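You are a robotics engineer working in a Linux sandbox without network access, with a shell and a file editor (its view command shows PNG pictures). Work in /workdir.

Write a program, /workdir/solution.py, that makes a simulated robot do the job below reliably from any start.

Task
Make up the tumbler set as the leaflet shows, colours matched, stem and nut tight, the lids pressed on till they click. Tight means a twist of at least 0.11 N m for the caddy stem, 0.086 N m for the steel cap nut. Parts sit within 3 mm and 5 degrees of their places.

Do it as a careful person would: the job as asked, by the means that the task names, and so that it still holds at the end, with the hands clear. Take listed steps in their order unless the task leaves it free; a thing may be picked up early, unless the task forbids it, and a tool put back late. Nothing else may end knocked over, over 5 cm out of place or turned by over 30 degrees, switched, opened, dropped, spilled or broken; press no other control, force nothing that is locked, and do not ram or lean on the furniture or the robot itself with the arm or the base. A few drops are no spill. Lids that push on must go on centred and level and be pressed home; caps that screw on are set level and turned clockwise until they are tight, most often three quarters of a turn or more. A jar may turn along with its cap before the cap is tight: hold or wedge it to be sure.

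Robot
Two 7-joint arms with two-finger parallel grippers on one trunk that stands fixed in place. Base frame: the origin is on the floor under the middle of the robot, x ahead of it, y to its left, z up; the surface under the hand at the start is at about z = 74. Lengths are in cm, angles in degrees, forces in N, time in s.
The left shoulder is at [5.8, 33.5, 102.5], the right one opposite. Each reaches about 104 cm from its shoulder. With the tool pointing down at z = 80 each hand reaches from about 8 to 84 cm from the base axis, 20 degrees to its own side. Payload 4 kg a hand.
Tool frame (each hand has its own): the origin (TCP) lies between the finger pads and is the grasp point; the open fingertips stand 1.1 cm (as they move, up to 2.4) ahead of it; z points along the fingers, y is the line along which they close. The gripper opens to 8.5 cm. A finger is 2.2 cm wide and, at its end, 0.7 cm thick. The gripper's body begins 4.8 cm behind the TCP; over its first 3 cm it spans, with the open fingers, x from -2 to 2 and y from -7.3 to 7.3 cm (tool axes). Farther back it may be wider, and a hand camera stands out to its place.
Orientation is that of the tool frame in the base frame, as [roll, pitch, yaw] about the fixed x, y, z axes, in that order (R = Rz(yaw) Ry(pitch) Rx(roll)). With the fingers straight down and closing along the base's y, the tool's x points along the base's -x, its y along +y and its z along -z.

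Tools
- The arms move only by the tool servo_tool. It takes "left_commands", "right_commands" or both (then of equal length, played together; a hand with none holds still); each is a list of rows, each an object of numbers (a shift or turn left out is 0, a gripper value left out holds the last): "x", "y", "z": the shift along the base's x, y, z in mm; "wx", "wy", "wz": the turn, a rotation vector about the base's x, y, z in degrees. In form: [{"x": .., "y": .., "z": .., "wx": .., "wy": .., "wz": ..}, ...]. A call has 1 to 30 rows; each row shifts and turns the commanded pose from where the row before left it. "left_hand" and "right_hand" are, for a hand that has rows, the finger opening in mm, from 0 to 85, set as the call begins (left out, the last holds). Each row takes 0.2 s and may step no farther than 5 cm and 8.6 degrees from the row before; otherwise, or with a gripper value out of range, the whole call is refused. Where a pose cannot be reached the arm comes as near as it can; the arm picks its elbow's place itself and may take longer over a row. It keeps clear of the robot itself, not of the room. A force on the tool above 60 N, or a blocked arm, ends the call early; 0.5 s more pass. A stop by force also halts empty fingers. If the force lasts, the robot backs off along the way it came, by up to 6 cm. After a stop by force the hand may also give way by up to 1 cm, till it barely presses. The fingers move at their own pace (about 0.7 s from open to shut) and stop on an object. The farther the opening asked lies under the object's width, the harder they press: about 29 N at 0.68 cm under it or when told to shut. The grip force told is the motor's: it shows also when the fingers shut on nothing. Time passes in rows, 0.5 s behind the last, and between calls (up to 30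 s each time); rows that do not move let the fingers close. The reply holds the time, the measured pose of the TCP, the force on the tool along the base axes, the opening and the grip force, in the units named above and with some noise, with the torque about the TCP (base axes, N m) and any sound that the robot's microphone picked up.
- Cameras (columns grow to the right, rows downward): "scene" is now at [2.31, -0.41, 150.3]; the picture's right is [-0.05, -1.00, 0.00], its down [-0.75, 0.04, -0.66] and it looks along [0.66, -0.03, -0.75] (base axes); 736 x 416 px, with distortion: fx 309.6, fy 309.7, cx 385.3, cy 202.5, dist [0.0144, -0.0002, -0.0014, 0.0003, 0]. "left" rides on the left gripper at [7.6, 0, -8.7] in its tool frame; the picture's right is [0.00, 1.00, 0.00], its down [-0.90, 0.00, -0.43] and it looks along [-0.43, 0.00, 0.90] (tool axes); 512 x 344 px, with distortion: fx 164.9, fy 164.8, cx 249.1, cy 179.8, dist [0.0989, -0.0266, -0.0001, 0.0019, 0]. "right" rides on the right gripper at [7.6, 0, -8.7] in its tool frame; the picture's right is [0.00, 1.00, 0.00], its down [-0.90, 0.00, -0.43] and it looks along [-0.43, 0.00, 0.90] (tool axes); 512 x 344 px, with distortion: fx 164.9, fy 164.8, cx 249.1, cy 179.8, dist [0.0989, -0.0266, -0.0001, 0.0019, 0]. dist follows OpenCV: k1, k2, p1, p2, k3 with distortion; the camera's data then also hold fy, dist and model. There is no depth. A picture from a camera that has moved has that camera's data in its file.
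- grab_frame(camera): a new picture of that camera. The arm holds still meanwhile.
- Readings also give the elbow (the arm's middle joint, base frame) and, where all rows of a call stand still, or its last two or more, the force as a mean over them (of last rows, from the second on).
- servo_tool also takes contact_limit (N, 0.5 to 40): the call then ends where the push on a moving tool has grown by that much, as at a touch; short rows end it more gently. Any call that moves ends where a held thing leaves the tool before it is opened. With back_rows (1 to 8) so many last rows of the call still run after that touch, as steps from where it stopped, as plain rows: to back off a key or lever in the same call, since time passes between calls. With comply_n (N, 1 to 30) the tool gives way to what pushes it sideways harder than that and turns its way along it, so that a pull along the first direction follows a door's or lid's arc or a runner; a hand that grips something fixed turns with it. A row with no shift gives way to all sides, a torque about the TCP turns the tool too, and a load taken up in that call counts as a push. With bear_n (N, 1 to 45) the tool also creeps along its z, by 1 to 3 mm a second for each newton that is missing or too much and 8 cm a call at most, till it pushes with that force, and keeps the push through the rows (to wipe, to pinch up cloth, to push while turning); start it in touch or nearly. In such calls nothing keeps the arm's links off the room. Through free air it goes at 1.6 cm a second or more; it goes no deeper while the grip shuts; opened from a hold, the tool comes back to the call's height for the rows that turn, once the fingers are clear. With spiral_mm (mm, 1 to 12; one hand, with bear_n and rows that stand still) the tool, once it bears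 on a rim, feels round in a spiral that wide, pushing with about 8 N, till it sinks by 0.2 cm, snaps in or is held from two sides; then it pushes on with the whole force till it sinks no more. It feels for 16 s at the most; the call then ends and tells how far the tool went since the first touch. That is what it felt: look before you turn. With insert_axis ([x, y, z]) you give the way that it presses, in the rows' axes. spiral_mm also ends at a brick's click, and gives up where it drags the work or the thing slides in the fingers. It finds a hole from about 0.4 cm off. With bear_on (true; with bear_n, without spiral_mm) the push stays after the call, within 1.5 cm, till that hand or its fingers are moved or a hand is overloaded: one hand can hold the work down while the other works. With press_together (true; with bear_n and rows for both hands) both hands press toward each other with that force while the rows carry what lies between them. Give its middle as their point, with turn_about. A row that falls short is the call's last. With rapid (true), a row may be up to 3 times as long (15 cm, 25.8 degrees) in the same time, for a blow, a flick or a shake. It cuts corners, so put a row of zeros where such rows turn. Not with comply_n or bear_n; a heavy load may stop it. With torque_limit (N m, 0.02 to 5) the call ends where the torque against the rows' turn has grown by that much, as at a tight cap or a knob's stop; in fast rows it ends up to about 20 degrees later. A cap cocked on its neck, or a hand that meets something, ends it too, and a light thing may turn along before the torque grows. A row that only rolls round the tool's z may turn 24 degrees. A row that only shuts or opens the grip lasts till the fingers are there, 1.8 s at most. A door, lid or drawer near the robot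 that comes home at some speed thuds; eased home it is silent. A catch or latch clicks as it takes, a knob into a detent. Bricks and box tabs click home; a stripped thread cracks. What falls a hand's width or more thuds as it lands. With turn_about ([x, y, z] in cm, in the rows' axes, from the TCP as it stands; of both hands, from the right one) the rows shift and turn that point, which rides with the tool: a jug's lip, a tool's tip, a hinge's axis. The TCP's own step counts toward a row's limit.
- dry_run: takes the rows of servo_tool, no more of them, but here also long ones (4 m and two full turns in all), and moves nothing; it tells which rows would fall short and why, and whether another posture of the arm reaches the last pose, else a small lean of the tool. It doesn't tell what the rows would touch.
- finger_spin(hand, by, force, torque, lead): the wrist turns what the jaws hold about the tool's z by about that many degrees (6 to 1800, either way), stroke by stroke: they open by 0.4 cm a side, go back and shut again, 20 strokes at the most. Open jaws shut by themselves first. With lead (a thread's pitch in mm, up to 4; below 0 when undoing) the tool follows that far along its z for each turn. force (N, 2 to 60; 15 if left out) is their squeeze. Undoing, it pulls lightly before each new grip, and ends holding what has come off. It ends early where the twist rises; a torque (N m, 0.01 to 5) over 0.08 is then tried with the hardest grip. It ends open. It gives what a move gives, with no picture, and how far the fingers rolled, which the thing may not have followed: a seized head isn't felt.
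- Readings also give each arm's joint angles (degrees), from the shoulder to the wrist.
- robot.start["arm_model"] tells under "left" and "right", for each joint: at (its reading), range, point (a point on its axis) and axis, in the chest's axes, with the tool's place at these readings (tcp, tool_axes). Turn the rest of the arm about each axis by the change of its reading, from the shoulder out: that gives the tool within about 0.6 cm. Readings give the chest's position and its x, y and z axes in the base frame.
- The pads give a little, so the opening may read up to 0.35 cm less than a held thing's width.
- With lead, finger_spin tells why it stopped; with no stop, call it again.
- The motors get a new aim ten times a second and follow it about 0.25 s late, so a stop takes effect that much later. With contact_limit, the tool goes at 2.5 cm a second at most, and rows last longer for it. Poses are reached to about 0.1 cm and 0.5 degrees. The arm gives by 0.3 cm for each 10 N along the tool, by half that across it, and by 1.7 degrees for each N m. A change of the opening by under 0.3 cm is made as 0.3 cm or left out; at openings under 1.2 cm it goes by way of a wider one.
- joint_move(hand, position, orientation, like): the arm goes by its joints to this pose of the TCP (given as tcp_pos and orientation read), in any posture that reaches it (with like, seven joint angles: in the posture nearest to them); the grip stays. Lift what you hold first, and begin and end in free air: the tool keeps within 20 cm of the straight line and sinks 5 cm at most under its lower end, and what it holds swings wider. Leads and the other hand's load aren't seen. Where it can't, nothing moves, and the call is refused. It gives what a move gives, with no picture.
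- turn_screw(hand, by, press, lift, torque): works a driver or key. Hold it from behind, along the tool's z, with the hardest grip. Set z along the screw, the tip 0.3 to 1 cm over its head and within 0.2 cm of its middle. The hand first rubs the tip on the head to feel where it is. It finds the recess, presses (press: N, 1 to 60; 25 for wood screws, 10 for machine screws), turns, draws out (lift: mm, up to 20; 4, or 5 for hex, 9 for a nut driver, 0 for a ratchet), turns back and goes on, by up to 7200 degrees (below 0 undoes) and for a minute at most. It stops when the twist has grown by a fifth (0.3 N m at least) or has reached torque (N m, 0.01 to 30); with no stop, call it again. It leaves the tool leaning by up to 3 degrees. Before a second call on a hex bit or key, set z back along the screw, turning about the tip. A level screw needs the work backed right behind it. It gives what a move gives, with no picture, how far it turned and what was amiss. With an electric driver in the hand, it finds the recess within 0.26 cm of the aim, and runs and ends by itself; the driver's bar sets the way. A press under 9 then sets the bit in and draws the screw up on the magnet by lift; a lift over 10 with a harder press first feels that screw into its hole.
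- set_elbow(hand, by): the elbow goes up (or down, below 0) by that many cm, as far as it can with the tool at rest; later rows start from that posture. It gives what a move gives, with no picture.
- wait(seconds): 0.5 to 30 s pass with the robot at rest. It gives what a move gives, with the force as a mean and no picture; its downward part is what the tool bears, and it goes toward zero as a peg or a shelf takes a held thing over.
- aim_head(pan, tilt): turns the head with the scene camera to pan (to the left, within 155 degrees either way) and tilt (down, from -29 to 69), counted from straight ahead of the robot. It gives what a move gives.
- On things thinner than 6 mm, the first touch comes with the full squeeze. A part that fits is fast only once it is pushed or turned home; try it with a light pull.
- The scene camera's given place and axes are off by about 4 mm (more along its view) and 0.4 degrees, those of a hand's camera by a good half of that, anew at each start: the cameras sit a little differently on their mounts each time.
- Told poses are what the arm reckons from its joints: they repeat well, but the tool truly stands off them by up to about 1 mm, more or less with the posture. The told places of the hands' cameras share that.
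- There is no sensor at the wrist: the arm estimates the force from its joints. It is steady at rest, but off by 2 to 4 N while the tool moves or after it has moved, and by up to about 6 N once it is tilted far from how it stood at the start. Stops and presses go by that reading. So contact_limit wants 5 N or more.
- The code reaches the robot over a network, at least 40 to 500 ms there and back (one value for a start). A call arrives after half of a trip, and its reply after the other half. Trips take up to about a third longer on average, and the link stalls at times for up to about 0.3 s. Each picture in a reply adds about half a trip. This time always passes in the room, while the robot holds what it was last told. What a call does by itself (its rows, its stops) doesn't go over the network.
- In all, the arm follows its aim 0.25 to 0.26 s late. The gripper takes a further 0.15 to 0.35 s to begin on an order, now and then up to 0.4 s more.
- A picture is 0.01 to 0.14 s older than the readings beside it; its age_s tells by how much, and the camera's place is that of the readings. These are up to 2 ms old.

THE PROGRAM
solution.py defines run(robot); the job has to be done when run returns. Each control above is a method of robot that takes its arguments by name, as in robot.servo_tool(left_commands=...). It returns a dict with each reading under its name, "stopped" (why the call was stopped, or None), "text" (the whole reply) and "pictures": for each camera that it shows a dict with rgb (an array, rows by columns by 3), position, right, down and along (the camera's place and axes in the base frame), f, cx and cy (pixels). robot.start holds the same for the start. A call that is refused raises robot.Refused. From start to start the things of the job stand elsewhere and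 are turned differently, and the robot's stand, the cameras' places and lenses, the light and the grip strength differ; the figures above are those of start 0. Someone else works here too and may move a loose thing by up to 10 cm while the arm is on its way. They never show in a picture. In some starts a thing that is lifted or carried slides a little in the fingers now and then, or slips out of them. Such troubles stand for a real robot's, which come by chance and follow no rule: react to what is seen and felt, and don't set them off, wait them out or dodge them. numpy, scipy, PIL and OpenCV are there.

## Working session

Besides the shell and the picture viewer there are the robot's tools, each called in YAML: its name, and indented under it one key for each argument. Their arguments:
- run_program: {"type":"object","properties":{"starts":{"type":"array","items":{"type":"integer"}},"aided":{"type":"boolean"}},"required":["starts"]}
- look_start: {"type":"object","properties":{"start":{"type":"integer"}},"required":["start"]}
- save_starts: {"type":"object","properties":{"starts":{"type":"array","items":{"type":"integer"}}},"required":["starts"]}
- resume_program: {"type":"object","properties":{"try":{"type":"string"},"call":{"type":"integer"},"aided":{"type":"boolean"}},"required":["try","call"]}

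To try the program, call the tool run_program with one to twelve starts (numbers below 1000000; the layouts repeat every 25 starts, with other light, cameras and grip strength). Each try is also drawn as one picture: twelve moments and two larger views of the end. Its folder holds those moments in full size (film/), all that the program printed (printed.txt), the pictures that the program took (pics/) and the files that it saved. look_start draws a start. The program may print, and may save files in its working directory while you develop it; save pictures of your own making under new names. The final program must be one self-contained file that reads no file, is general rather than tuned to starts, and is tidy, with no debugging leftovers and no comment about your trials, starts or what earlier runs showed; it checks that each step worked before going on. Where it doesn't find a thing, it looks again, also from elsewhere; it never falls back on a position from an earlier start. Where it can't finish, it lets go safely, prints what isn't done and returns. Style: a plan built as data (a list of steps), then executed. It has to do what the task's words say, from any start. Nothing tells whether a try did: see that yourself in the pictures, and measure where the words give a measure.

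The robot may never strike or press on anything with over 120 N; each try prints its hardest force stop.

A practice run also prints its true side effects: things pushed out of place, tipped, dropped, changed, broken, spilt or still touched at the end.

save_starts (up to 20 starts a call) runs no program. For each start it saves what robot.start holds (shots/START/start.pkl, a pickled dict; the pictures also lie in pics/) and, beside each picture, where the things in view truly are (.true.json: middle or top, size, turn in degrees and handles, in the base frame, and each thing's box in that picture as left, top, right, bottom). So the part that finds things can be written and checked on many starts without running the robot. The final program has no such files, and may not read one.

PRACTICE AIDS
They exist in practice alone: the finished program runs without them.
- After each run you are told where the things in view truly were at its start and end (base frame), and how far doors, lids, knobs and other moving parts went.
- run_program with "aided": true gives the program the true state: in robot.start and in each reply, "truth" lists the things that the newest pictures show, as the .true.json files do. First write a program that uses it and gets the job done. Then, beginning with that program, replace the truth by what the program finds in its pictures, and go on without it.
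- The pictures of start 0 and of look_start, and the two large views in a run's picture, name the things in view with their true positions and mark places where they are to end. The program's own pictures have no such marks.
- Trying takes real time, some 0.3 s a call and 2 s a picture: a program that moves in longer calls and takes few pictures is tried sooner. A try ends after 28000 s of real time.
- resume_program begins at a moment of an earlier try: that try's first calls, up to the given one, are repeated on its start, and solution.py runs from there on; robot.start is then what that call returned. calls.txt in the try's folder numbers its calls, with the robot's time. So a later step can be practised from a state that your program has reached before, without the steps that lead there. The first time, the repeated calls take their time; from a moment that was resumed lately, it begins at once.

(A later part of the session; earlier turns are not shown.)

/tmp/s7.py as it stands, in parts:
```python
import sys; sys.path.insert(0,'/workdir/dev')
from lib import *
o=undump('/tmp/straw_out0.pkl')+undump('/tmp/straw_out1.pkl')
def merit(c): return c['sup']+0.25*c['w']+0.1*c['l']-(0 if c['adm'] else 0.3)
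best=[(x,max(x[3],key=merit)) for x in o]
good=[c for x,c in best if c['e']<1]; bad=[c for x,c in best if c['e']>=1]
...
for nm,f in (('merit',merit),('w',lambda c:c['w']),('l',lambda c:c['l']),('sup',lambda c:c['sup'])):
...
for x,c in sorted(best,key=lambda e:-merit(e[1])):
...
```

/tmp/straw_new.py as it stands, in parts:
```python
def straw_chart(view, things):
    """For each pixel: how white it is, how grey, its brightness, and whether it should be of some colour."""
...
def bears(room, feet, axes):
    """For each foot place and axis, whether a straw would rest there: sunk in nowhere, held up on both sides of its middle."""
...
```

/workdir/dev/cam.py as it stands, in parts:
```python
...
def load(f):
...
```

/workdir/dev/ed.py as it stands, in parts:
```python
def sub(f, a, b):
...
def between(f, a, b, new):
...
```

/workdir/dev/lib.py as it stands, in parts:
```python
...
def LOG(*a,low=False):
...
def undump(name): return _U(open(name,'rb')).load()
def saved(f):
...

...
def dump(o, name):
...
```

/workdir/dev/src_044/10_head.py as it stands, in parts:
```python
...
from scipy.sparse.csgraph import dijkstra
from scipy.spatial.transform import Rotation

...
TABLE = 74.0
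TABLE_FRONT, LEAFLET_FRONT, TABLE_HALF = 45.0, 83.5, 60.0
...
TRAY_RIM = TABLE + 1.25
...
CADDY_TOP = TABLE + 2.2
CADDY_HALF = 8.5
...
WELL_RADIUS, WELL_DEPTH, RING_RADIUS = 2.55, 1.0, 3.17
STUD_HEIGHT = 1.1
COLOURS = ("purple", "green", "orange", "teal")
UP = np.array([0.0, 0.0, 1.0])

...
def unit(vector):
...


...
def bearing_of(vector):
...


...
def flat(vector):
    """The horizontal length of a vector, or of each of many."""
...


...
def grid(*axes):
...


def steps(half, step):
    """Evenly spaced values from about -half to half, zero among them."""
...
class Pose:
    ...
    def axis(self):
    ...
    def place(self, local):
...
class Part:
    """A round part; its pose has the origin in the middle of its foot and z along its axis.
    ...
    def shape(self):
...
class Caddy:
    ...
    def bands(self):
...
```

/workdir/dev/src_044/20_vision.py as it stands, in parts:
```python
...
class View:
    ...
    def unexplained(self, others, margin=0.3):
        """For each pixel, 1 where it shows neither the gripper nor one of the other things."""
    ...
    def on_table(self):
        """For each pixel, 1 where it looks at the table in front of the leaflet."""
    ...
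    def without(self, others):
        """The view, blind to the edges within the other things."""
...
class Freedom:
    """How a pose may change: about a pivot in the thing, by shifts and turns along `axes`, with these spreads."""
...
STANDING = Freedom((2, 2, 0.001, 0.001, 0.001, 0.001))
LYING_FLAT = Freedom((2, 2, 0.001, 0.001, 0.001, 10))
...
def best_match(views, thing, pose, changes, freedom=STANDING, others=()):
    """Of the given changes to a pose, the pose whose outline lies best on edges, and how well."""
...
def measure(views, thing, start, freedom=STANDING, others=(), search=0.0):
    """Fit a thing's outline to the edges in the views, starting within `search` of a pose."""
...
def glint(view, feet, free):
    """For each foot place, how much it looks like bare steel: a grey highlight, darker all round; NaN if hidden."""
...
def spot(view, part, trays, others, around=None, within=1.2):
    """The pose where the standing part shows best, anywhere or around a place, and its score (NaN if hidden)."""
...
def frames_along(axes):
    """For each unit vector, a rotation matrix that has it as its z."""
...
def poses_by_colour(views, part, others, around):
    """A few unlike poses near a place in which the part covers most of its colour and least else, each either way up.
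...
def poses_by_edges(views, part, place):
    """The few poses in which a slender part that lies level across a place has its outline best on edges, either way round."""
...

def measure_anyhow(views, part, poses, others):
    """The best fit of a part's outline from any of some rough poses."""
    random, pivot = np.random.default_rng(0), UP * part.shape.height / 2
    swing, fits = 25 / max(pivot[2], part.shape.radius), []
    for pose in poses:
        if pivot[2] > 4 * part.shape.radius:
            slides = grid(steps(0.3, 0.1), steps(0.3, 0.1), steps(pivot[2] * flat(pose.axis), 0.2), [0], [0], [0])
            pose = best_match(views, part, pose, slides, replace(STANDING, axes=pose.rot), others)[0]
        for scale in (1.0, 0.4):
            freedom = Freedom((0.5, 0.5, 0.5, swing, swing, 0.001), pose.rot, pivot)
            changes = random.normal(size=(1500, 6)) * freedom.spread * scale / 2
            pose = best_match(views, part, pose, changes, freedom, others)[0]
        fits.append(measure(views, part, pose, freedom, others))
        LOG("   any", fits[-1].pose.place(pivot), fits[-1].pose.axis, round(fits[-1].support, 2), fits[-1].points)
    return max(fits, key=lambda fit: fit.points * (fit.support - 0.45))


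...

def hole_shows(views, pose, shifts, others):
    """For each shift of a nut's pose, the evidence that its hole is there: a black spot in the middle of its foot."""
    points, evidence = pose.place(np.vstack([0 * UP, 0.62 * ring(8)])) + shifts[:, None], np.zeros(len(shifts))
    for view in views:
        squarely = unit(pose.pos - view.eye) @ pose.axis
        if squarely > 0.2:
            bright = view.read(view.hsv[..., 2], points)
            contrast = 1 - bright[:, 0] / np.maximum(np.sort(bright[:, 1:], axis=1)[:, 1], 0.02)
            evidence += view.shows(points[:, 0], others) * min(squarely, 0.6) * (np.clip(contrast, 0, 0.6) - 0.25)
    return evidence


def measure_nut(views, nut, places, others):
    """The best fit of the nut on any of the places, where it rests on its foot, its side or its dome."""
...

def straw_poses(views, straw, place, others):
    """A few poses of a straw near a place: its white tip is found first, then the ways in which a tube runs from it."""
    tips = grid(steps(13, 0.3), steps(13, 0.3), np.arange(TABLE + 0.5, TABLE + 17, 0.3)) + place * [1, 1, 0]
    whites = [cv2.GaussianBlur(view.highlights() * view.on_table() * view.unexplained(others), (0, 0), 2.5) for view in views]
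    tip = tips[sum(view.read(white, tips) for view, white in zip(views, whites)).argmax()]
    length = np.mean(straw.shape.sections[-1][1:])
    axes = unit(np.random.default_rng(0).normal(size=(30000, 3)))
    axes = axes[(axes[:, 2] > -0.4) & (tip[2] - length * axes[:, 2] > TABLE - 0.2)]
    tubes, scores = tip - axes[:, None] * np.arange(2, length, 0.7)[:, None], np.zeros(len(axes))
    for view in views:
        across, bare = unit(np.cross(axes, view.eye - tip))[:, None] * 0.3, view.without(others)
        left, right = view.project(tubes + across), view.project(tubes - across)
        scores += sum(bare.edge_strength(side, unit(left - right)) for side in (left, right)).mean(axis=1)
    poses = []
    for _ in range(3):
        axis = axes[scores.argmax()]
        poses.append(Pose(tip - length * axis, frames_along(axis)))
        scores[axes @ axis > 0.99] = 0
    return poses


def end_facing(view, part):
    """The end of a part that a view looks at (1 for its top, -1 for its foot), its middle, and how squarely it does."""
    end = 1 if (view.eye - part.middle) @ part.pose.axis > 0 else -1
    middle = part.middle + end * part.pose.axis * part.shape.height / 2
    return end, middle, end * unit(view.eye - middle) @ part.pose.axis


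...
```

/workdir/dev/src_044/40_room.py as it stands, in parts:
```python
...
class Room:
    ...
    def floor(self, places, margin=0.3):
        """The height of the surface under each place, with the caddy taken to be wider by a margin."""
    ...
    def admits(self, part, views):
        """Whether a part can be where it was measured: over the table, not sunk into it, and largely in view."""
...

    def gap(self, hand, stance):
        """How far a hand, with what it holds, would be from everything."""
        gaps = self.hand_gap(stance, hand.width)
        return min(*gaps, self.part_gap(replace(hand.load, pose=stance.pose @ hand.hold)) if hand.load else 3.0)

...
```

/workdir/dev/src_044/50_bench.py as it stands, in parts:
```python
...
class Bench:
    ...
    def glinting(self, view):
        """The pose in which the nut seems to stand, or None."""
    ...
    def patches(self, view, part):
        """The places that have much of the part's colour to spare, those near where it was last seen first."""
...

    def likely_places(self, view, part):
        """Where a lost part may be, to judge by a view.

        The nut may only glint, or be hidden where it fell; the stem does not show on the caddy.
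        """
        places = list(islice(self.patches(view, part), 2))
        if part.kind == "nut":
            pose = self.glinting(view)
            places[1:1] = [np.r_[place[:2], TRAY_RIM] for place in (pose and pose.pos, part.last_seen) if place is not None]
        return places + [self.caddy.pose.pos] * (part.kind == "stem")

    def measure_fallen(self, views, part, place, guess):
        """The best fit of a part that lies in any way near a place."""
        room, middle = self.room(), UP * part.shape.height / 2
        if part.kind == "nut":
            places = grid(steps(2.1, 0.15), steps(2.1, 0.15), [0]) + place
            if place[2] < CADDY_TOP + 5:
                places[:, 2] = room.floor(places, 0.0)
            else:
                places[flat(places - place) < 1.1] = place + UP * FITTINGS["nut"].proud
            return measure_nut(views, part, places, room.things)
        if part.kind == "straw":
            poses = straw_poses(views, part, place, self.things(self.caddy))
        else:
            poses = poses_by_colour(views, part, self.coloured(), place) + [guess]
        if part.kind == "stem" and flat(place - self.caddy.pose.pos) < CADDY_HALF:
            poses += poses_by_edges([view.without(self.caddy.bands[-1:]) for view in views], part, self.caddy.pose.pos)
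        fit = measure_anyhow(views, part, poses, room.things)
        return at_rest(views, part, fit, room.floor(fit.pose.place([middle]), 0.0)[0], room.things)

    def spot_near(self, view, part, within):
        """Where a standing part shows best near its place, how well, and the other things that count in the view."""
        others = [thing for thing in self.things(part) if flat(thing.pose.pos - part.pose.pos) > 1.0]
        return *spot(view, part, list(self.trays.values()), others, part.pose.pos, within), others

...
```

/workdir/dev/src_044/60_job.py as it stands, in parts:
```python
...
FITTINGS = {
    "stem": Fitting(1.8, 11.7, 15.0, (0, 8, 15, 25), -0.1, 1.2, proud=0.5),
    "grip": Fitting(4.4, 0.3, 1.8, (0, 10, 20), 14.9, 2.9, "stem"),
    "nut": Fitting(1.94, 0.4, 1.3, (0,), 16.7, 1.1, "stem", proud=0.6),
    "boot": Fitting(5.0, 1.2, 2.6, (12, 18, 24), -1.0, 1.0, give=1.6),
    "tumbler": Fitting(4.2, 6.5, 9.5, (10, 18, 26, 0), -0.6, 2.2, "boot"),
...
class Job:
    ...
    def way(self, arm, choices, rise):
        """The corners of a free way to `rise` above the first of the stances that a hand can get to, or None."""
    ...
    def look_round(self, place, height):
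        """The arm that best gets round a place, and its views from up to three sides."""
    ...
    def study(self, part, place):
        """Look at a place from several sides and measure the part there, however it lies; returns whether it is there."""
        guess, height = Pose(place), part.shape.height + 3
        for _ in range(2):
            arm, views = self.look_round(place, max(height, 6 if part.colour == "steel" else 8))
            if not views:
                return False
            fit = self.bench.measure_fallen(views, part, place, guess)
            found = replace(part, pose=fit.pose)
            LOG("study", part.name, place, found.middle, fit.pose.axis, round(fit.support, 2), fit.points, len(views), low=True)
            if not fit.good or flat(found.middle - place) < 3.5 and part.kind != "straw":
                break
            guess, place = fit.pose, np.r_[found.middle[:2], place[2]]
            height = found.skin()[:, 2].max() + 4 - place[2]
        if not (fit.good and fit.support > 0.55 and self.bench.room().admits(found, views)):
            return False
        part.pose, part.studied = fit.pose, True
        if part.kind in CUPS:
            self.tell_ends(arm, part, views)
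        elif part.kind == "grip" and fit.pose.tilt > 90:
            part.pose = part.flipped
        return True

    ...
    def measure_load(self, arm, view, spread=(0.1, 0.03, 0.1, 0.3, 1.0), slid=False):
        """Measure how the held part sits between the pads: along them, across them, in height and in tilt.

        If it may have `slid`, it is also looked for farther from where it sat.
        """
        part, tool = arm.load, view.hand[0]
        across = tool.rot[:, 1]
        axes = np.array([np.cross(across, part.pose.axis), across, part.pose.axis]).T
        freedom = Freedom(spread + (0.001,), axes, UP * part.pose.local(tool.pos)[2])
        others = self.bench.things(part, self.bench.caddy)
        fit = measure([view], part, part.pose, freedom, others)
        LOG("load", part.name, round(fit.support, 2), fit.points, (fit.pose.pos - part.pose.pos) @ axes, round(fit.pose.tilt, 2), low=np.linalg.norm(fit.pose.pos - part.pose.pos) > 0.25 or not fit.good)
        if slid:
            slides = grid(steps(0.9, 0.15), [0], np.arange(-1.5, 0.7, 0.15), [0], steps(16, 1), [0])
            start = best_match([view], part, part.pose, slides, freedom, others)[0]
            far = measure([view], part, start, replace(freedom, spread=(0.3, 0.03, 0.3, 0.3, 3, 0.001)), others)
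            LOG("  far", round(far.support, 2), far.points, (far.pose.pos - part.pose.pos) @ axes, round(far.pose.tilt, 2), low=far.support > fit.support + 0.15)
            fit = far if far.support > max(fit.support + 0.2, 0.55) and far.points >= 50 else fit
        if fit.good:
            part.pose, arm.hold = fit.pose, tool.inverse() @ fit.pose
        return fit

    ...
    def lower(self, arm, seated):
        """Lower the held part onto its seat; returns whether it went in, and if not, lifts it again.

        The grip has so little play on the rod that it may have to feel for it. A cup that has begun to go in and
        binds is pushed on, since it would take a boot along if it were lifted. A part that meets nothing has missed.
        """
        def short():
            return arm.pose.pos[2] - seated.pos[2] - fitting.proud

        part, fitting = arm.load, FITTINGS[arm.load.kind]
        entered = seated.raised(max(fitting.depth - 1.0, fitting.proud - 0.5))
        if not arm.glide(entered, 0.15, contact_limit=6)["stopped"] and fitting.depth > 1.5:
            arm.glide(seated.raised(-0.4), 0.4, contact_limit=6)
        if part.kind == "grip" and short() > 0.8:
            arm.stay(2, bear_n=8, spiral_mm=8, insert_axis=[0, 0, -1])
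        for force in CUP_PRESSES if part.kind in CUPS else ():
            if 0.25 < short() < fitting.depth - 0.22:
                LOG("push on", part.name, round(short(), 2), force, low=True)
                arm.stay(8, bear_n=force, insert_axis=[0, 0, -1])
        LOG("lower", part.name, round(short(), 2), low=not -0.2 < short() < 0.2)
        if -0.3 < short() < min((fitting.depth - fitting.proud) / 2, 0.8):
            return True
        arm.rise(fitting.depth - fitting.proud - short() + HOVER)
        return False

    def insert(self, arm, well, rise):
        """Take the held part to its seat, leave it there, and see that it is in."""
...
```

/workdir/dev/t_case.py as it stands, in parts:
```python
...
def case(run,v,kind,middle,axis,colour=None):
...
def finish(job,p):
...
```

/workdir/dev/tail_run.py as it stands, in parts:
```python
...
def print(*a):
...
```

View /tmp/a.png

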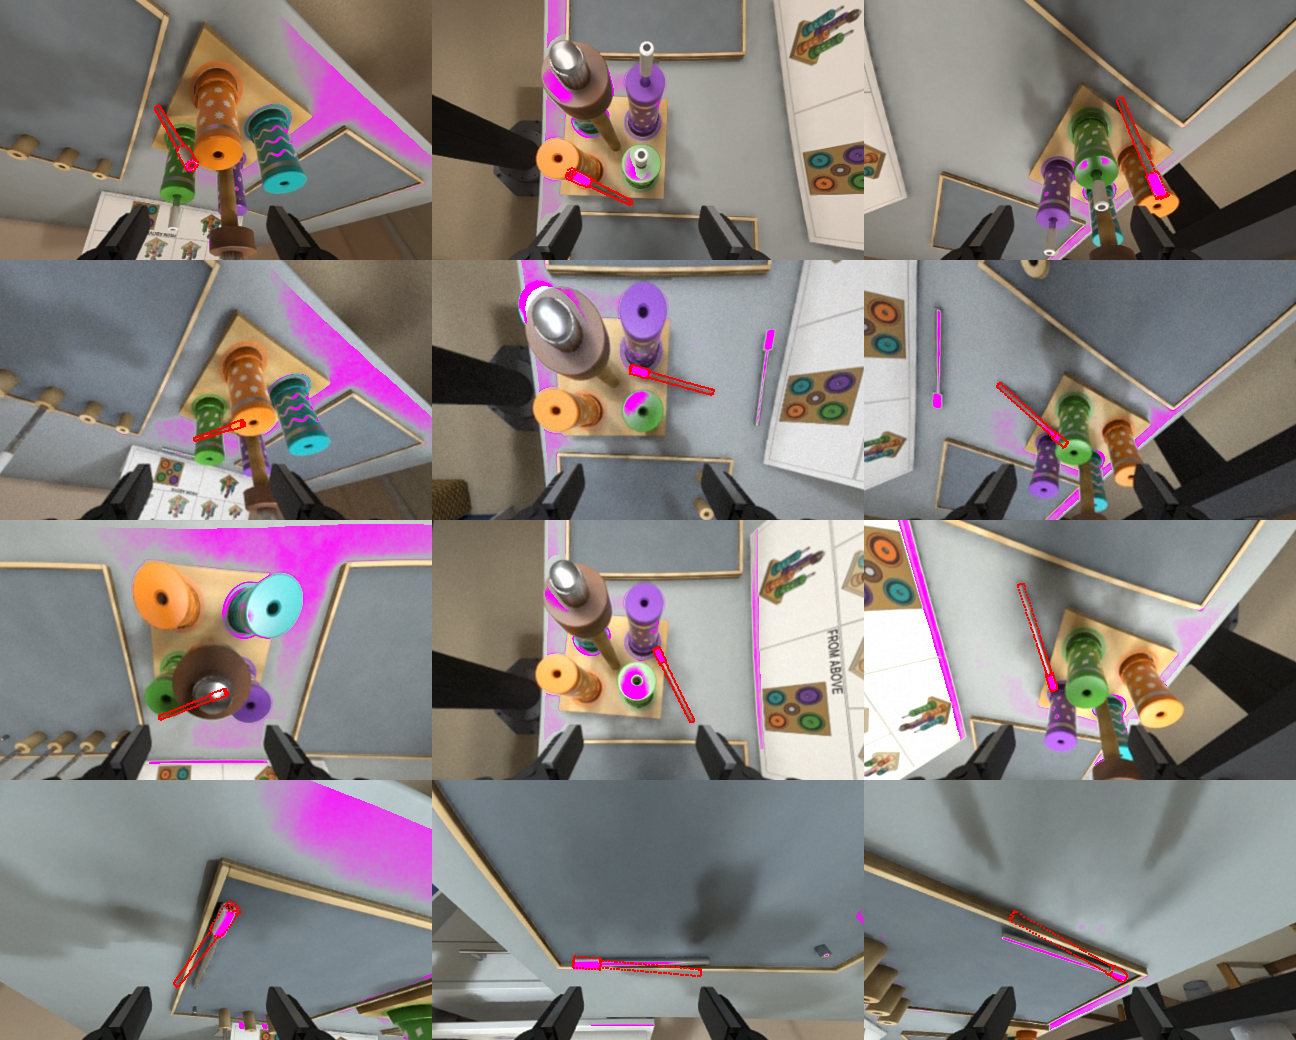

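```bash
cd /workdir; cp /tmp/straw_new.py dev/straw_new.py; awk '$1+0>=1335 && $1+0<=1400 || $2+0>=1335 && $2+0<=1400 && $1=="!"' runs/044_start0/log.txt | grep -vE "route" | sed -E 's/ +/ /g' | cut -c1-130 | awk 'NR<=14 || /lower|stop|heard|PRINT|caddy|put|fitted/' | head -48
```

```text
 1335 2444 . servo l {'left_hand': 0.0} [60.17, -11.37, 77.48] F [-0.4, 1.1, -1.4] w 1.12 28.7 
! 1335 2444 grip straw left [ 60.2 -11.34 77.45 -37.41 -28.72 0.01] 1.12 28.7
 1336 2444 load straw 0.65 100 [ 0.12 -0.12 0.01] 88.29
! 1336 2444 far 0.88 90 [ 4.54 -0.19 0.91] 73.21
 1337 2447 . servo l [60.21, -11.29, 81.47] F [0.2, 2.6, -2.6] w 1.12 28.7 
 1338 2455 . servo l [50.33, -0.05, 101.64] F [-0.4, -0.7, 1.0] w 1.12 28.8 
 1339 2456 . servo l [50.33, -0.07, 101.6] F [-0.3, -0.6, 0.9] w 1.12 29.1 
 1340 2456 load straw 0.68 90 [-0.09 0.06 0.01] 0.51
! 1340 2456 far 0.9 93 [-2.95 -0.04 0.09] 8.35
 1340 2456 caddy 17 [ 0.07 -0.21 -0. ] -1.0 0.8 783
 1340 2456 fitted orange lid [-0.01 0.01 -0.04] 0.0 0.86 76
 1341 2458 . servo l [51.28, 0.08, 100.29] F [-1.4, 2.4, -0.8] w 1.12 28.4 
 1342 2459 . servo l [51.31, 0.19, 100.34] F [-1.3, 2.6, 1.5] w 1.12 29.1 
 1343 2462 . servo l {'contact_limit': 6} [51.29, 0.22, 98.92] F [-3.4, 0.6, 1.4] w 1.12 28.7 
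! 1344 2468 lower straw -0.38
! 1345 2471 . servo l [51.31, 0.19, 101.49] F [-1.7, 1.3, -3.6] w 1.12 28.9 heard: thud
! 1346 2471 caddy 17 [ 0.03 -0.03 -0. ] -1.0 0.68 672
! 1346 2471 fitted orange lid [0.04 0.03 0.02] 0.0 0.28 93
! 1351 2484 lower straw -0.38
! 1353 2487 caddy 17 [-0.01 0. -0. ] -1.0 0.64 682
! 1353 2487 fitted orange lid [-0.15 0.11 -0.02] 0.1 0.33 93
! 1358 2500 lower straw -0.46
! 1360 2504 caddy 17 [ 0. 0.02 -0. ] -0.9 0.65 673
! 1360 2504 fitted orange lid [-0.06 -0.06 -0. ] 0.0 0.3 93
! 1363 2514 lower straw -0.42
! 1365 2517 caddy 17 [ 0.01 -0.02 -0. ] -1.1 0.68 695
! 1365 2517 fitted orange lid [-0.16 0.12 -0.03] 0.1 0.34 93
! 1370 2530 lower straw -0.44
! 1372 2533 caddy 17 [ 0.01 0.03 -0. ] -1.0 0.66 668
! 1372 2533 fitted orange lid [-0.13 0.11 -0.01] 0.1 0.25 93
! 1377 2546 lower straw -0.31
! 1379 2549 caddy 17 [-0. -0.04 -0. ] -0.9 0.68 686
! 1379 2549 fitted orange lid [ 0.08 -0.02 -0. ] 0.0 0.33 93
! 1382 2559 lower straw -0.41
! 1384 2563 caddy 17 [-0.03 -0. -0. ] -0.9 0.69 670
! 1384 2563 fitted orange lid [-0.07 0.13 -0.02] 0.1 0.29 93
! 1389 2576 lower straw -0.32
! 1394 2590 put down straw [ 58. -13.01 74.6 ] -89 [ 51.29 -13.05 77.4 -0. -37.19 0. ]
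 1396 2595 . servo l {'contact_limit': 5} [51.34, -13.06, 78.16] F [-0.7, 1.6, 0.3] w 1.12 29.1 stopped in row 12 (left hand): tou
! 1397 2596 . servo l {'left_hand': 30.0} [51.34, -13.06, 78.16] F [-0.7, 1.6, -0.2] w 3.05 0.1 heard: thud
! 1398 2598 PRINT put the near right straw in: the straw does not go in
```

```bash
cd /workdir; cat dev/ed.py; cat > /tmp/p1.py <<'E'
exec(open('/workdir/dev/ed.py').read())
between(V,'def straw_poses(','def end_facing(','''def straw_chart(view, things):
    """For each pixel: how white it is, how grey, its brightness, and whether one of the things should colour it."""
    _, vivid, bright = view.hsv.transpose(2, 0, 1)
    table = view.read(view.hsv, grid(np.arange(46.0, 82), np.arange(-55.0, 50), [TABLE]))
    table = np.percentile(np.append(table[(table[:, 1] < 0.2) & (table[:, 2] > 0.4), 2], 1.0), 80)
    free = view.unexplained([thing for thing in things if thing.colour == "steel"])
    coloured = 1 - cv2.dilate(view.unexplained([thing for thing in things if thing.colour != "steel"], 0.0), np.ones((5, 5)))
    white = np.clip((bright / table - 1.05 + 0.45 * coloured) / 0.2, 0, 1) * np.clip((0.2 - vivid) / 0.06, 0, 1)
    return np.dstack([white * free * np.maximum(view.on_table(), coloured), np.clip((0.36 - vivid) / 0.12, 0, 1) * free,
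                      np.log(bright + 0.1), coloured]).astype(np.float32)


def straw_evidence(view, chart, tips, axes):
    """For each place of a straw's tip and way of its axis, how well a view shows a white tip, and a thin grey tube."""
    def read(along, aside):
        offsets = axes[:, None, None] * np.reshape(along, (-1, 1, 1)) + across[:, None, None] * np.reshape(aside, (-1, 1))
        return np.moveaxis(view.read(chart, tips[:, None, None] + offsets), -1, 0)

    across = unit(np.cross(axes, view.eye - tips))
    tip_mask = np.array([[-0.7, 1, 1, -0.7]] * 3 + [[0, -0.9, -0.9, 0]]) / 6
    tip = np.sum(read([-1.0, 0, 1.0, 2.2], [-0.9, -0.35, 0.35, 0.9])[0] * tip_mask, axis=(1, 2))
    _, grey, bright, coloured = read(-np.arange(1.9, STRAW_TIP, 0.9), [-0.75, -0.2, 0, 0.2, 0.75])
    flanks = bright[..., ::4] * grey[..., ::4] + bright[..., ::-4] * (1 - grey[..., ::4])
    ridge = np.sqrt(np.prod(bright[..., 1:4, None] - flanks[..., None, :], axis=-1).max(axis=2, initial=0.0))
    line = np.maximum(ridge / (ridge + 0.12) * grey[..., ::4].mean(axis=2), 0.7 * coloured[..., 2])
    return np.maximum(tip, 0), np.mean(line * grey[..., 1:4].mean(axis=2), axis=1)


def white_spots(views, charts, place, others):
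    """The points near a place, away from the steel among the other things, that show most as a white spot."""
    points = grid(steps(17, 0.35), steps(17, 0.35), np.arange(TABLE + 0.55, TABLE + 16, 0.35)) + place * [1, 1, 0]
    points, votes = points[points[:, 0] < LEAFLET_FRONT - 0.5], 0.0
    for other in others:
        if other.colour == "steel":
            points = points[np.linalg.norm(points - other.pose.place(UP * (other.shape.height - 1)), axis=1) > 2.2]
    for view, chart in zip(views, charts):
        blobs = cv2.morphologyEx(chart[..., 0], cv2.MORPH_OPEN, np.ones((3, 3)))
        votes += view.read(cv2.GaussianBlur(blobs, (0, 0), 2.0) - 0.7 * cv2.GaussianBlur(blobs, (0, 0), 9.0), points)
    points = points[np.argsort(-votes)[:4000]]
    while len(points):
        yield points[0]
        points = points[np.linalg.norm(points - points[0], axis=1) > 1.3]


def measure_straw(views, straw, place, guess, room):
    """The best fit of a straw that rests near a place; its support counts the tip's and the tube's shades too.

    From each white spot, random poses that have their tip there are bred from the best so far.
    """
    def evidence(tips, axes):
        return np.mean([straw_evidence(view, chart, tips, axes) for view, chart in zip(views, charts)], axis=0)

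    random, charts, rough = np.random.default_rng(0), [straw_chart(view, room.things) for view in views], []
    for tip in islice(white_spots(views, charts, place, room.things), 10):
        axes = unit(random.normal(size=(9000, 3)) * np.array([[1, 1, 1], [1, 1, 0.2]])[np.arange(9000) % 2])
        tips = tip + random.normal(0, 0.25, axes.shape)
        for scatter in (0.4, 0.3, 0.2, 0.12, 0.06, 0.0):
            resting, scores = room.bears(straw, tips - STRAW_TIP * axes, axes), np.zeros(len(axes))
            scores[resting] = evidence(tips[resting], axes[resting]).prod(axis=0)
            best = np.repeat(np.argsort(-scores)[:8], 50)
            tips = tips[best] + random.normal(0, scatter, (len(best), 3))
            axes = unit(axes[best] + random.normal(0, scatter / 10, (len(best), 3)))
        rough.append((-scores.max(), len(rough), Pose(tips[0] - STRAW_TIP * axes[0], frames_along(axes[0]))))
    fits = []
    for pose in [pose for *_, pose in sorted(rough)[:5]] + [guess]:
        fit = at_rest(views, straw, measure_near(views, straw, pose, 0.4, 2.5, room.things), room)
        tip, tube = evidence(fit.pose.place([UP * STRAW_TIP]), fit.pose.axis[None])[:, 0]
        resting = room.bears(straw, fit.pose.pos[None], fit.pose.axis[None])[0]
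        fits.append(replace(fit, support=fit.support + 0.75 * tip + 0.3 * tube - (0.28 if resting else 0.58)))
        LOG("   straw", fit.pose.place(UP * 7.1), fit.pose.axis, round(fit.support, 2), fit.points, round(tip, 2), round(tube, 2), resting)
    return max(fits, key=lambda fit: fit.support * min(fit.points / 40, 1))


''')
between(V,'def measure_anyhow(','def hole_shows(','''def measure_near(views, part, pose, shift, swing, others):
    """The fit of a part's outline from a pose that may be off by about a shift and a swing, in any way."""
    random = np.random.default_rng(0)
    for scale in (0.5, 0.2):
        freedom = Freedom((shift, shift, shift, swing, swing, 0.001), pose.rot, UP * part.shape.height / 2)
        pose = best_match(views, part, pose, random.normal(size=(1500, 6)) * freedom.spread * scale, freedom, others)[0]
    return measure(views, part, pose, freedom, others)


def measure_anyhow(views, part, poses, others):
    """The best fit of a part's outline from any of some rough poses."""
    half, fits = part.shape.height / 2, []
    for pose in poses:
        if part.shape.slender:
            slides = grid(steps(0.3, 0.1), steps(0.3, 0.1), steps(half * flat(pose.axis), 0.2), [0], [0], [0])
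            pose = best_match(views, part, pose, slides, replace(STANDING, axes=pose.rot), others)[0]
        fits.append(measure_near(views, part, pose, 0.5, 25 / max(half, part.shape.radius), others))
        LOG("   any", fits[-1].pose.place(UP * half), fits[-1].pose.axis, round(fits[-1].support, 2), fits[-1].points)
    return max(fits, key=lambda fit: fit.points * (fit.support - 0.45))


def at_rest(views, part, fit, room):
    """The fit of a part that rests squarely on a level surface, if that suits the views as well as a free fit; else that."""
    pivot = UP * part.shape.height / 2
    middle, fits = fit.pose.place(pivot), [replace(fit, support=fit.support - 0.08)]
    lying = [(swing, part.shape.lying) for swing in range(0, 360, 180 if part.shape.slender else 30)]
    for swing, tilt in [(0, 0), (0, 180)] + lying:
        pose = part.shape.resting(np.r_[middle[:2], room.floor(middle[None], 0.0)], bearing_of(fit.pose.axis) + swing, tilt)
        if abs(pose.place(pivot) - middle)[2] < 0.7:
            fits.append(measure(views, part, pose, replace(LYING_FLAT, pivot=pivot), room.things, search=0.3))
    best = max(fits, key=lambda each: each.support * min(each.points / max(fit.points, 1) + 0.1, 1))
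    return fit if best is fits[0] else best


''')
sub(H,'STUD_HEIGHT = 1.1\n','STUD_HEIGHT = 1.1\nSTRAW_TIP = 12.9  # how far the middle of a straw\'s white tip is from its foot\n')
sub(H,'from scipy.spatial.transform','from scipy.spatial import KDTree\nfrom scipy.spatial.transform')
sub(R,'    def gap(self, hand, stance):','''    def bears(self, part, feet, axes):
        """For each foot place and axis, whether a slender part would rest there: upright, or held up on both halves."""
        stations = (feet[:, None] + axes[:, None] * np.linspace(0.2, part.shape.height - 0.2, 17)[:, None]).reshape(-1, 3)
        free = (stations[:, 2] > self.floor(stations, -0.5) - 0.1) & (stations[:, 0] < LEAFLET_FRONT)
        nearest = KDTree(self.points).query(stations, distance_upper_bound=1.1)[0]
        held = ((stations[:, 2] < self.floor(stations) + 1.0) | (nearest < 1.1)).reshape(-1, 17)
        return free.reshape(-1, 17).all(axis=1) & held[:, :9].any(axis=1) & (held[:, 8:].any(axis=1) | (axes[:, 2] > 0.98))

    def gap(self, hand, stance):''')
between(B,'    def likely_places(','    def spot_near(','''    def likely_places(self, view, part):
        """Where a lost part may be, to judge by a view.

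        Steel shows badly, so it is also sought under the place where it was last seen; the nut may only glint. The stem
        does not show on the caddy.
        """
        places = list(islice(self.patches(view, part), 2))
        if part.colour == "steel" and part.last_seen is not None:
            places.insert(0 if part.kind == "straw" else 1, np.r_[part.last_seen[:2], TRAY_RIM])
        if part.kind == "nut" and (pose := self.glinting(view)):
            places.insert(1, np.r_[pose.pos[:2], TRAY_RIM])
        return places + [self.caddy.pose.pos] * (part.kind == "stem")

    def measure_fallen(self, views, part, place, guess):
        """The best fit of a part that lies in any way near a place."""
        room = self.room()
        if part.kind == "straw":
            return measure_straw(views, part, place, guess, room)
        if part.kind == "nut":
            places = grid(steps(2.1, 0.15), steps(2.1, 0.15), [0]) + place
            if place[2] < CADDY_TOP + 5:
                places[:, 2] = room.floor(places, 0.0)
            else:
                places[flat(places - place) < 1.1] = place + UP * FITTINGS["nut"].proud
            return measure_nut(views, part, places, room.things)
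        poses = poses_by_colour(views, part, self.coloured(), place) + [guess]
        if part.kind == "stem" and flat(place - self.caddy.pose.pos) < CADDY_HALF:
            poses += poses_by_edges([view.without(self.caddy.bands[-1:]) for view in views], part, self.caddy.pose.pos)
        return at_rest(views, part, measure_anyhow(views, part, poses, room.things), room)

''')
sub(J,'''        guess, height = Pose(place), part.shape.height + 3
        for _ in range(2):
            arm, views = self.look_round(place, max(height, 6 if part.colour == "steel" else 8))
            if not views:
                return False
''','''        guess, height, views = Pose(place), part.shape.height + 3, []
        for _ in range(2):
            arm, more = self.look_round(place, max(height, 6 if part.kind == "nut" else 8))
            views += more
            if not views:
                return False
''')
sub(J,'if not fit.good or flat(found.middle - place) < 3.5 and part.kind != "straw":','if not fit.good or flat(found.middle - place) < 3.5:')
sub(J,'        if slid:\n','        if slid and part.kind != "straw":\n')
sub(J,'''        If it may have `slid`, it is also looked for farther from where it sat.
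''','''        If it may have `slid`, it is also looked for farther from where it sat; but not a straw, which is seen too much
        along its length for that.
''')
sub(J,'if -0.3 < short() < min((fitting.depth - fitting.proud) / 2, 0.8):','if (short() > -0.3 or part.kind == "straw") and short() < min((fitting.depth - fitting.proud) / 2, 0.8):')
sub(J,'''binds is pushed on, since it would take a boot along if it were lifted. A part that meets nothing has missed.
''','''binds is pushed on, since it would take a boot along if it were lifted. A part that meets nothing has missed,
        except for a straw, which would have met the lid.
''')
E
python3 /tmp/p1.py
cat > dev/t_straw.py <<'E'
import sys; sys.path.insert(0,'/workdir/dev')
from lib import *
rows=pickle.load(open('/tmp/straw_rows.pkl','rb')); seen={}; todo=[]
for i,r in enumerate(rows):
    near=[t for t in r['truth'] if flat(r['place']-t['centre'])<11 and t['centre'][2]>70]
    key=(r['run'],tuple(tuple(t['centre']) for t in near) or tuple((r['place']//8).tolist()))
    seen[key]=seen.get(key,0)+1; q=rows[i-1]
    if q['run']==r['run'] and flat(q['mid']-r['place'])<0.05: r['ns']=q['ns'][-3:]+r['ns']
    if seen[key]<=(2 if near else 1): todo.append((r,near))
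part=int(sys.argv[1]); out=[]
for r,near in todo[part::2]:
    vs=[saved(f"runs/{r['run']}/v{n:03d}.pkl") for n in r['ns']]; b=vs[-1][1]['bench']; vs=[v for v,_ in vs]; t=time.time()
    p=Part('straw','steel'); f=b.measure_fallen(vs,p,r['place'],Pose(r['place'])); p.pose=f.pose
    out.append(dict(run=r['run'],ns=r['ns'],near=len(near),sup=f.support,pose=f.pose,mid=p.middle,adm=b.room().admits(p,vs),e=min([np.linalg.norm(p.middle-t_['centre']) for t_ in r['truth']] or [99]),t=time.time()-t))
dump(out,f'/tmp/straw_out{part}.pkl')
E
cat > /tmp/s7.py <<'E'
import sys; sys.path.insert(0,'/workdir/dev')
from lib import *
o=undump('/tmp/straw_out0.pkl')+undump('/tmp/straw_out1.pkl'); good=[c for c in o if c['e']<1]; bad=[c for c in o if c['e']>=1]
print(len(o),'good',len(good),'time',np.mean([x['t'] for x in o]).round(1),'err 3v',np.percentile([c['e'] for c in good if len(c['ns'])<4],[50,90,100]),'6v',np.percentile([c['e'] for c in good if len(c['ns'])>3],[50,90,100]))
print('good',np.sort([c['sup'] for c in good])[:10],'bad',np.sort([c['sup'] for c in bad])[::-1][:8])
for c in sorted(o,key=lambda c:-c['sup']):
    if c['e']>=1 and (c['near'] or c['sup']>.55) or c['e']<1 and (not c['adm'] or c['e']>.5 or c['sup']<.55): print(c['run'][-7:],c['ns'][-1],len(c['ns']),'near',c['near'],f"sup{c['sup']:.2f} e{c['e']:.1f}",c['adm'],c['mid'],c['pose'].axis)
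E
export OMP_NUM_THREADS=1; (python3 dev/t_straw.py 0 & python3 dev/t_straw.py 1; wait); python3 /tmp/s7.py | head -24
```

```text
def sub(f, a, b):
    s=open(f).read(); assert s.count(a)==1, (f, a, s.count(a)); open(f,'w').write(s.replace(a,b))
def between(f, a, b, new):
    s=open(f).read(); i=s.index(a); j=s.index(b,i) if b else len(s); open(f,'w').write(s[:i]+new+s[j:])
H,V,A,R,B,J,P=['/workdir/src/'+n+'.py' for n in ('10_head','20_vision','30_arm','40_room','50_bench','60_job','70_plan')]
132 good 87 time 4.3 err 3v [0.2  0.42 0.97] 6v [0.16 0.26 0.47]
good [0.32 0.44 0.5  0.64 0.65 0.71 0.72 0.73 0.74 0.75] bad [1.   0.7  0.61 0.54 0.54 0.52 0.52 0.47]
_start7 866 3 near 1 sup1.03 e1.0 True [67.11 -0.25 75.24] [0.02 1.   0.09]
_start6 1458 3 near 0 sup1.00 e32.6 True [61.34 -8.71 83.2 ] [-0.02 -0.02  1.  ]
_start5 923 3 near 0 sup0.95 e0.6 False [67.97 -5.23 75.32] [-0.46  0.86  0.2 ]
_start7 947 3 near 1 sup0.82 e0.8 False [ 71.79 -21.47  74.52] [-0.54  0.84  0.02]
_start1 1454 3 near 0 sup0.70 e19.5 True [ 75.45 -29.39  81.7 ] [ 0. -0.  1.]
_start5 905 6 near 0 sup0.61 e14.3 True [82.5  -6.32 74.52] [0.   1.   0.02]
_start2 1028 6 near 0 sup0.50 e0.5 False [82.14 -4.84 74.13] [-0.05  1.    0.05]
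_start6 1187 3 near 0 sup0.44 e0.4 False [67.36 -4.76 75.98] [-0.94  0.11  0.31]
_start7 1395 3 near 1 sup0.42 e9.1 True [ 76.59 -36.58  76.93] [-0.05 -0.99 -0.09]
_start7 1099 3 near 1 sup0.41 e3.3 True [ 60.03 -17.17  81.72] [-0.69 -0.05  0.73]
_start2 1310 3 near 1 sup0.39 e6.4 True [63.87 -6.65 81.14] [-0.22  0.61 -0.76]
_start7 1457 3 near 1 sup0.38 e9.5 True [ 76.68 -37.15  76.16] [-0.05 -0.99 -0.12]
_start7 1489 3 near 0 sup0.32 e0.9 True [ 71.45 -41.33  82.64] [-0.09 -0.01  1.  ]
```

```bash
cd /workdir; export OMP_NUM_THREADS=1; python3 - <<'E'
import sys; sys.path.insert(0,'/workdir/dev')
from lib import *
names=set()
for s in range(25):
    d=json.load(open(f'shots/{s}/pics/000_scene.true.json'))
    names|={t['name'] for t in d['things']}
print(names, d.keys())
import os
for run in sorted(os.listdir('runs')):
    if run[:3] in ('043','044'):
        fs=sorted(int(f[1:-4]) for f in os.listdir('runs/'+run) if f[0]=='v' and f.endswith('.pkl'))
        v,d=saved(f'runs/{run}/v{fs[4]:03d}.pkl'); c=d['bench'].caddy.pose.pos
        xs=np.arange(78,90,0.1); out=[]
        for y in (c[1]-12,c[1]-6):
            b=v.read(v.hsv[...,2],grid(xs,[y],[TABLE+.05])); g=np.diff(b); out.append(round(xs[g.argmax()],1))
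        print(run[4:],c[:2].round(1),out,end=' ; ')
E
```

```text
{'tumbler caddy', 'orange silicone boot', 'teal silicone boot', 'purple tumbler', 'orange tumbler', 'green tumbler', 'steel straw', 'green silicone boot', 'round caddy grip', 'teal tumbler lid', 'orange tumbler lid', 'purple silicone boot', 'teal tumbler'} dict_keys(['time_s', 'things'])
start11 [67.6 -0.1] [np.float64(84.9), np.float64(89.8)] ; start12 [65.8 -0.7] [np.float64(86.3), np.float64(84.0)] ; start14 [67.6 -9.9] [np.float64(89.5), np.float64(88.4)] ; start18 [73.1 -1.4] [np.float64(87.8), np.float64(84.2)] ; start19 [64.5 -0.3] [np.float64(87.4), np.float64(83.4)] ; start20 [67.1 -6.6] [np.float64(83.6), np.float64(84.9)] ; start21 [67.5  5.1] [np.float64(87.8), np.float64(88.3)] ; start22 [ 67.6 -10. ] [np.float64(79.6), np.float64(84.8)] ; start23 [60.3  2.7] [np.float64(85.7), np.float64(86.6)] ; start24 [66.3 -1.3] [np.float64(81.0), np.float64(84.1)] ; start0 [67.5  5. ] [np.float64(85.3), np.float64(84.3)] ; start1 [66.6 -0.8] [np.float64(84.6), np.float64(84.6)] ; start2 [67.6 -5. ] [np.float64(83.5), np.float64(84.6)] ; start3 [67.2 -0.8] [np.float64(88.1), np.float64(87.4)] ; start4 [67.6  0. ] [np.float64(88.7), np.float64(87.6)] ; start5 [66.2 -1.7] [np.float64(82.4), np.float64(82.6)] ; start6 [66.1 -2.2] [np.float64(85.0), np.float64(85.6)] ; start7 [ 65.2 -11.8] [np.float64(81.7), np.float64(89.5)] ; 
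```

```bash
cd /workdir; export OMP_NUM_THREADS=1; python3 - <<'E'
exec(open('/workdir/dev/ed.py').read())
sub(V,'(0.28 if resting else 0.58)','(0.35 if resting else 0.65)')
sub(J,'if not fit.good or flat(found.middle - place) < 3.5:','if not fit.good or flat(found.middle - place) < 3.5 and part.kind != "straw":')
E
cat dev/t_plan.py | head -50; cat > dev/t_straw_take.py <<'E'
exec(open('/workdir/dev/t_case.py').read())
o=undump('/workdir/dev/straw_fits.pkl'); seen=[]
for c in sorted(o,key=lambda c:c['e']):
    if c['e']<0.5 and not any(c['run']==d['run'] and np.linalg.norm(c['mid']-d['mid'])<0.9 for d in seen): seen.append(c)
seen.sort(key=lambda c:(c['run'],c['ns'][-1]))
only=[int(a) for a in args[1:]]
for i,c in enumerate(seen):
    if i%2==int(args[0]) and (not only or i in only):
        try: job,p=case(c['run'],c['ns'][-1],'straw',c['mid'],c['pose'].axis)
        except StopIteration: continue
        print(i,c['run'][-7:],(c['mid']-job.bench.caddy.pose.pos*[1,1,0]).round(1),c['pose'].axis.round(1),end=' '); finish(job,p)
E
python3 - <<'E'
import sys; sys.path.insert(0,'/workdir/dev')
from lib import *
dump(undump('/tmp/straw_out0.pkl')+undump('/tmp/straw_out1.pkl'),'/workdir/dev/straw_fits.pkl')
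E
(timeout 560 python3 dev/t_straw_take.py 0 > /tmp/k0.txt 2>&1 & timeout 560 python3 dev/t_straw_take.py 1 > /tmp/k1.txt 2>&1; wait); sort -n /tmp/k0.txt /tmp/k1.txt | sed -E 's/ +/ /g; s/straw//' | cut -c1-170
```

```text
import sys; sys.path.insert(0,'/workdir/dev')
from fake import *
import lib
def look(arm):
    if arm.load: arm.load.pose=arm.pose@arm.hold
Arm.look=look
class J(Job):
    def check_caddy(s,arm): pass
    def sight_before_taking(s,arm,part): s.f.gripw=FITTINGS[part.kind].diameter; return True
    def measure_load(s,*a,**k): return Fit(None,1,100)
    def measure_fitted(s,*a): return True
    def lower(s,arm,seated): arm.glide(seated); return True
    def let_go(s,arm,foot,width=None):
        p=arm.load; s.log+=f' {p.colour[0]}{p.kind[0]}:{arm.side[0]}{arm.stance.lean:.0f}/{arm.stance.azimuth%360:.0f}'; Job.let_go(s,arm,foot)
    def put_down(s,*a): s.log+=' *'; Job.put_down(s,*a)
Bench.caddy_sighted=lambda *a:True; Bench.knocked_out=lambda *a:False
st=Fake.servo_tool
def servo(s,**k):
    if k.get('contact_limit')==5:
        for h in s.C:
            if h+'_commands' in k: k[h+'_commands']=k[h+'_commands'][:-3]
    for h in s.C:
        if k.get(h+'_hand')==0: k[h+'_hand']=10*s.gripw
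    r=st(s,**k); r['text']='snap'; r.update({h+'_grasp_force':0 for h in s.C}); return r
Fake.servo_tool=servo
import copy; rt=Room.route; T=[]; ALL=[]
def route(*a):
    t=time.process_time(); r=rt(*a); T.append((round(time.process_time()-t,1),r and len(r))); ALL.append(copy.deepcopy((a,r))); return r
Room.route=route
for n in map(int,[a for a in sys.argv[1:] if a!='-v']):
    VERBOSE[0]='-v' in sys.argv; T.clear()
    t0=time.time(); f=Fake(n); f.scene=pic(f'/workdir/runs/005_start{n}/x_scene.pkl'); job=J(f); job.f=f; job.log=''; job.survey(); b=job.bench
    b.part('nut').pose=spot(handview(f'/workdir/runs/005_start{n}/x_r0.pkl'),b.part('nut'),list(b.trays.values()),b.things())[0]
    try:
        for arm in job.arms[::-1]:
            inward = unit((arm.chain.shoulder - b.caddy.pose.pos) * [1, 1, 0])
            for height, swing, lean in CALIBRATION_VIEWS:
                job.go(arm, [Stance(b.caddy.pose.pos + back * inward + UP * height, 180 + arm.chain.outward * swing, lean) for back in (2, 5, 8, 11)])
            if arm.side=='right': job.draw_caddy_near(arm)
        for step in make_plan()[1:]:
            if step.action is Job.screw_down: continue
            try: step.action(job,*step.arguments)
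            except Trouble as e:
                job.log+=f' [{step.aim}: {e}]'
                if step.action is Job.fit:
                    part=job.part_for(step.arguments[0],(step.arguments+(None,))[1]); part.pose=Pose(job.seat(part.kind,(step.arguments+(None,))[1])); b.caddy.parts.append(part)
                for a in job.arms: a.load=None
    except Trouble as e: job.log+=f' [{e}]'
    print(n,job.log,f'calls {f.calls} clock {f.clock:.0f} cpu {time.time()-t0:.0f} routes {len(T)} {sum(t for t,_ in T):.0f}s', 'failed',sum(not t[1] for t in T),flush=True); dump(ALL,f'/tmp/routes{n}.pkl'); ALL.clear()
0 start11 [ -0.7 -13.7 75.2] [-0.7 0.7 0.1]  pick r L-34b-10/137 lam-120 h11.1 * t89 ss:r-31/160 pick r L-29b0/340 lam60 h13.7 t0 ss:r60/170 cpu 10
1 _start0 [ 8.4 -13.3 75.1] [-0.1 -1. 0. ]  pick r L1b0/83 lam90 h12.4 * t89 ss:r1/0 pick l L-29b0/0 lam60 h13.7 t0 ss:l60/90 cpu 11
2 _start0 [ 0.1 -17.9 75.1] [-0.9 -0.5 0. ]  pick l L-29b0/31 lam60 h13.7 t0 ss:l60/90 cpu 3
3 _start0 [22.3 -5.1 74.5] [0.4 0.9 0. ]  pick r L-21b-0/69 lam-110 h3.4 * t89 ss:r-21/160 pick r L-29b0/340 lam60 h13.7 t0 ss:r60/270 cpu 9
4 _start0 [ -1.7 -19.8 75.1] [ 0. -1. 0.]  pick r L-49b0/91 lam40 h14.7 t0 ss:r40/280 cpu 4
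5 _start0 [ 7.5 -20.4 75.1] [-0.8 0.6 0. ]  pick l L-29b0/320 lam60 h13.7 t0 ss:l60/190 cpu 4
6 _start0 [ 2. -18. 75.1] [-1. 0. 0.]  pick l L-49b0/359 lam40 h14.7 t0 ss:l40/210 cpu 3
7 _start0 [ 6.7 -21.1 75.1] [-0.8 0.6 0. ]  pick r L-29b0/324 lam60 h13.7 t0 ss:r60/170 cpu 4
8 _start1 [14. -7.4 75.1] [-0.3 -0.9 0.1]  pick r L-3b0/71 lam80 h7.4 * t89 ss:r-9/20 pick l L-29b0/20 lam60 h13.7 t0 ss:l60/90 cpu 9
9 _start1 [ 4. -12.3 75.4] [-0.9 0.4 0. ]  pick r L-3b-0/155 lam-90 h1.6 * t89 ss:r-1/160 pick r L-29b0/340 lam60 h13.7 t0 ss:r60/270 cpu 10
10 _start1 [ 0.8 -38. 75.1] [-1. -0. 0.]  [neither hand can take the straw] cpu 2
11 _start1 [ 0.8 -36.3 75.1] [-1. -0. 0.]  pick r L-1b-0/182 lam-90 h7.0 * t89 ss:r-1/180 pick l L-29b0/0 lam60 h13.7 t0 ss:l60/190 cpu 8
12 _start1 [ 9.4 -19.3 75.1] [-0.7 0.7 0. ]  pick r L-1b-0/137 lam-90 h7.0 * t89 ss:r-1/180 pick l L-29b0/0 lam60 h13.7 t0 ss:l60/190 cpu 9
13 _start1 [ -0.1 -18. 75.1] [-1. 0. 0.]  pick l L-29b0/359 lam60 h13.7 t0 ss:l60/190 cpu 4
14 _start1 [ 0.1 -19.7 75.1] [-0.1 -1. 0. ]  pick r L-49b0/84 lam40 h14.7 t0 ss:r40/200 cpu 4
15 _start2 [23.8 -0. 74.5] [-0. 1. 0.]  [neither hand can take the straw] cpu 1
16 _start2 [ 9.5 0. 76.2] [-0.9 0.2 0.3]  pick r L17b19/342 lam90 h4.3 * t89 ss:r1/320 pick r L-29b0/320 lam60 h13.7 t0 ss:r60/270 cpu 29
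17 _start2 [ 7.6 -16.6 75.1] [ 0.9 -0.4 0. ]  pick r L1b0/159 lam90 h9.7 * t89 ss:r1/60 pick r L-29b0/60 lam60 h13.7 t0 ss:r60/170 cpu 14
18 _start2 [-1.6 21.8 75.1] [-0.5 -0.9 0. ]  pick r L-29b0/60 lam60 h13.7 t0 ss:r60/170 cpu 7
19 _start5 [10.3 -3.6 75.7] [-0.5 0.9 0.2]  pick r L-13b-0/119 lam-90 h4.3 * t89 ss:r-1/140 pick l L-29b0/320 lam60 h13.7 t0 ss:l60/100 cpu 11
20 _start5 [ -2.1 -20.1 75.1] [-0.8 0.7 0. ]  pick l L-29b0/319 lam60 h13.7 t0 ss:l60/100 cpu 3
21 _start5 [ 5.3 -12.7 74.5] [-1. 0. 0.]  [neither hand can take the straw] cpu 4
22 _start5 [-0.6 -4.6 76.7] [-0.5 0.9 0. ]  [neither hand can take the straw] cpu 16
23 _start6 [ 9.5 -0.8 76.2] [-1. 0.1 0.3]  pick r L-4b10/354 lam70 h2.5 * t89 ss:r-19/330 pick l L-29b0/330 lam60 h13.7 t0 ss:l60/80 cpu 27
24 _start6 [ -1.7 -20. 75.1] [-0.9 0.5 0. ]  pick l L-29b0/329 lam60 h13.7 t0 ss:l60/100 cpu 3
25 _start6 [-2.3 25.9 75.1] [0.4 0.9 0. ]  pick l L-49b0/249 lam40 h14.7 t0 ss:l40/80 cpu 4
26 _start6 [-1.3 -9.8 74.5] [-0.9 0.3 0. ]  [neither hand can take the straw] cpu 5
27 _start6 [11.9 -3.7 75.7] [-0.8 0.6 0.2]  pick r L2b0/323 lam80 h7.4 * t89 ss:r-9/50 pick r L-29b0/50 lam60 h13.7 t0 ss:r60/170 cpu 11
28 _start7 [ 8.9 11.2 76. ] [ 0. 1. -0.1]  pick l L-54b0/267 lam40 h14.7 t0 ss:l40/80 cpu 3
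29 _start7 [13.6 -9.9 75.4] [-0.5 0.8 -0.1]  pick r L-6b-10/301 lam90 h9.7 * t89 ss:r1/60 pick r L-29b0/60 lam60 h13.7 t0 ss:r60/250 cpu 15
30 _start7 [-1.8 23.7 75.1] [-0.5 -0.9 0. ]  pick r L-29b0/58 lam60 h13.7 t0 ss:r60/250 cpu 4
31 _start7 [-0.3 -7.7 80.5] [-0.4 0.3 0.9]  pick r L-69b-17/109 lam-90 h7.0 * t89 ss:r-1/130 pick l L-29b0/310 lam60 h13.7 t0 ss:l60/180 cpu 15
```

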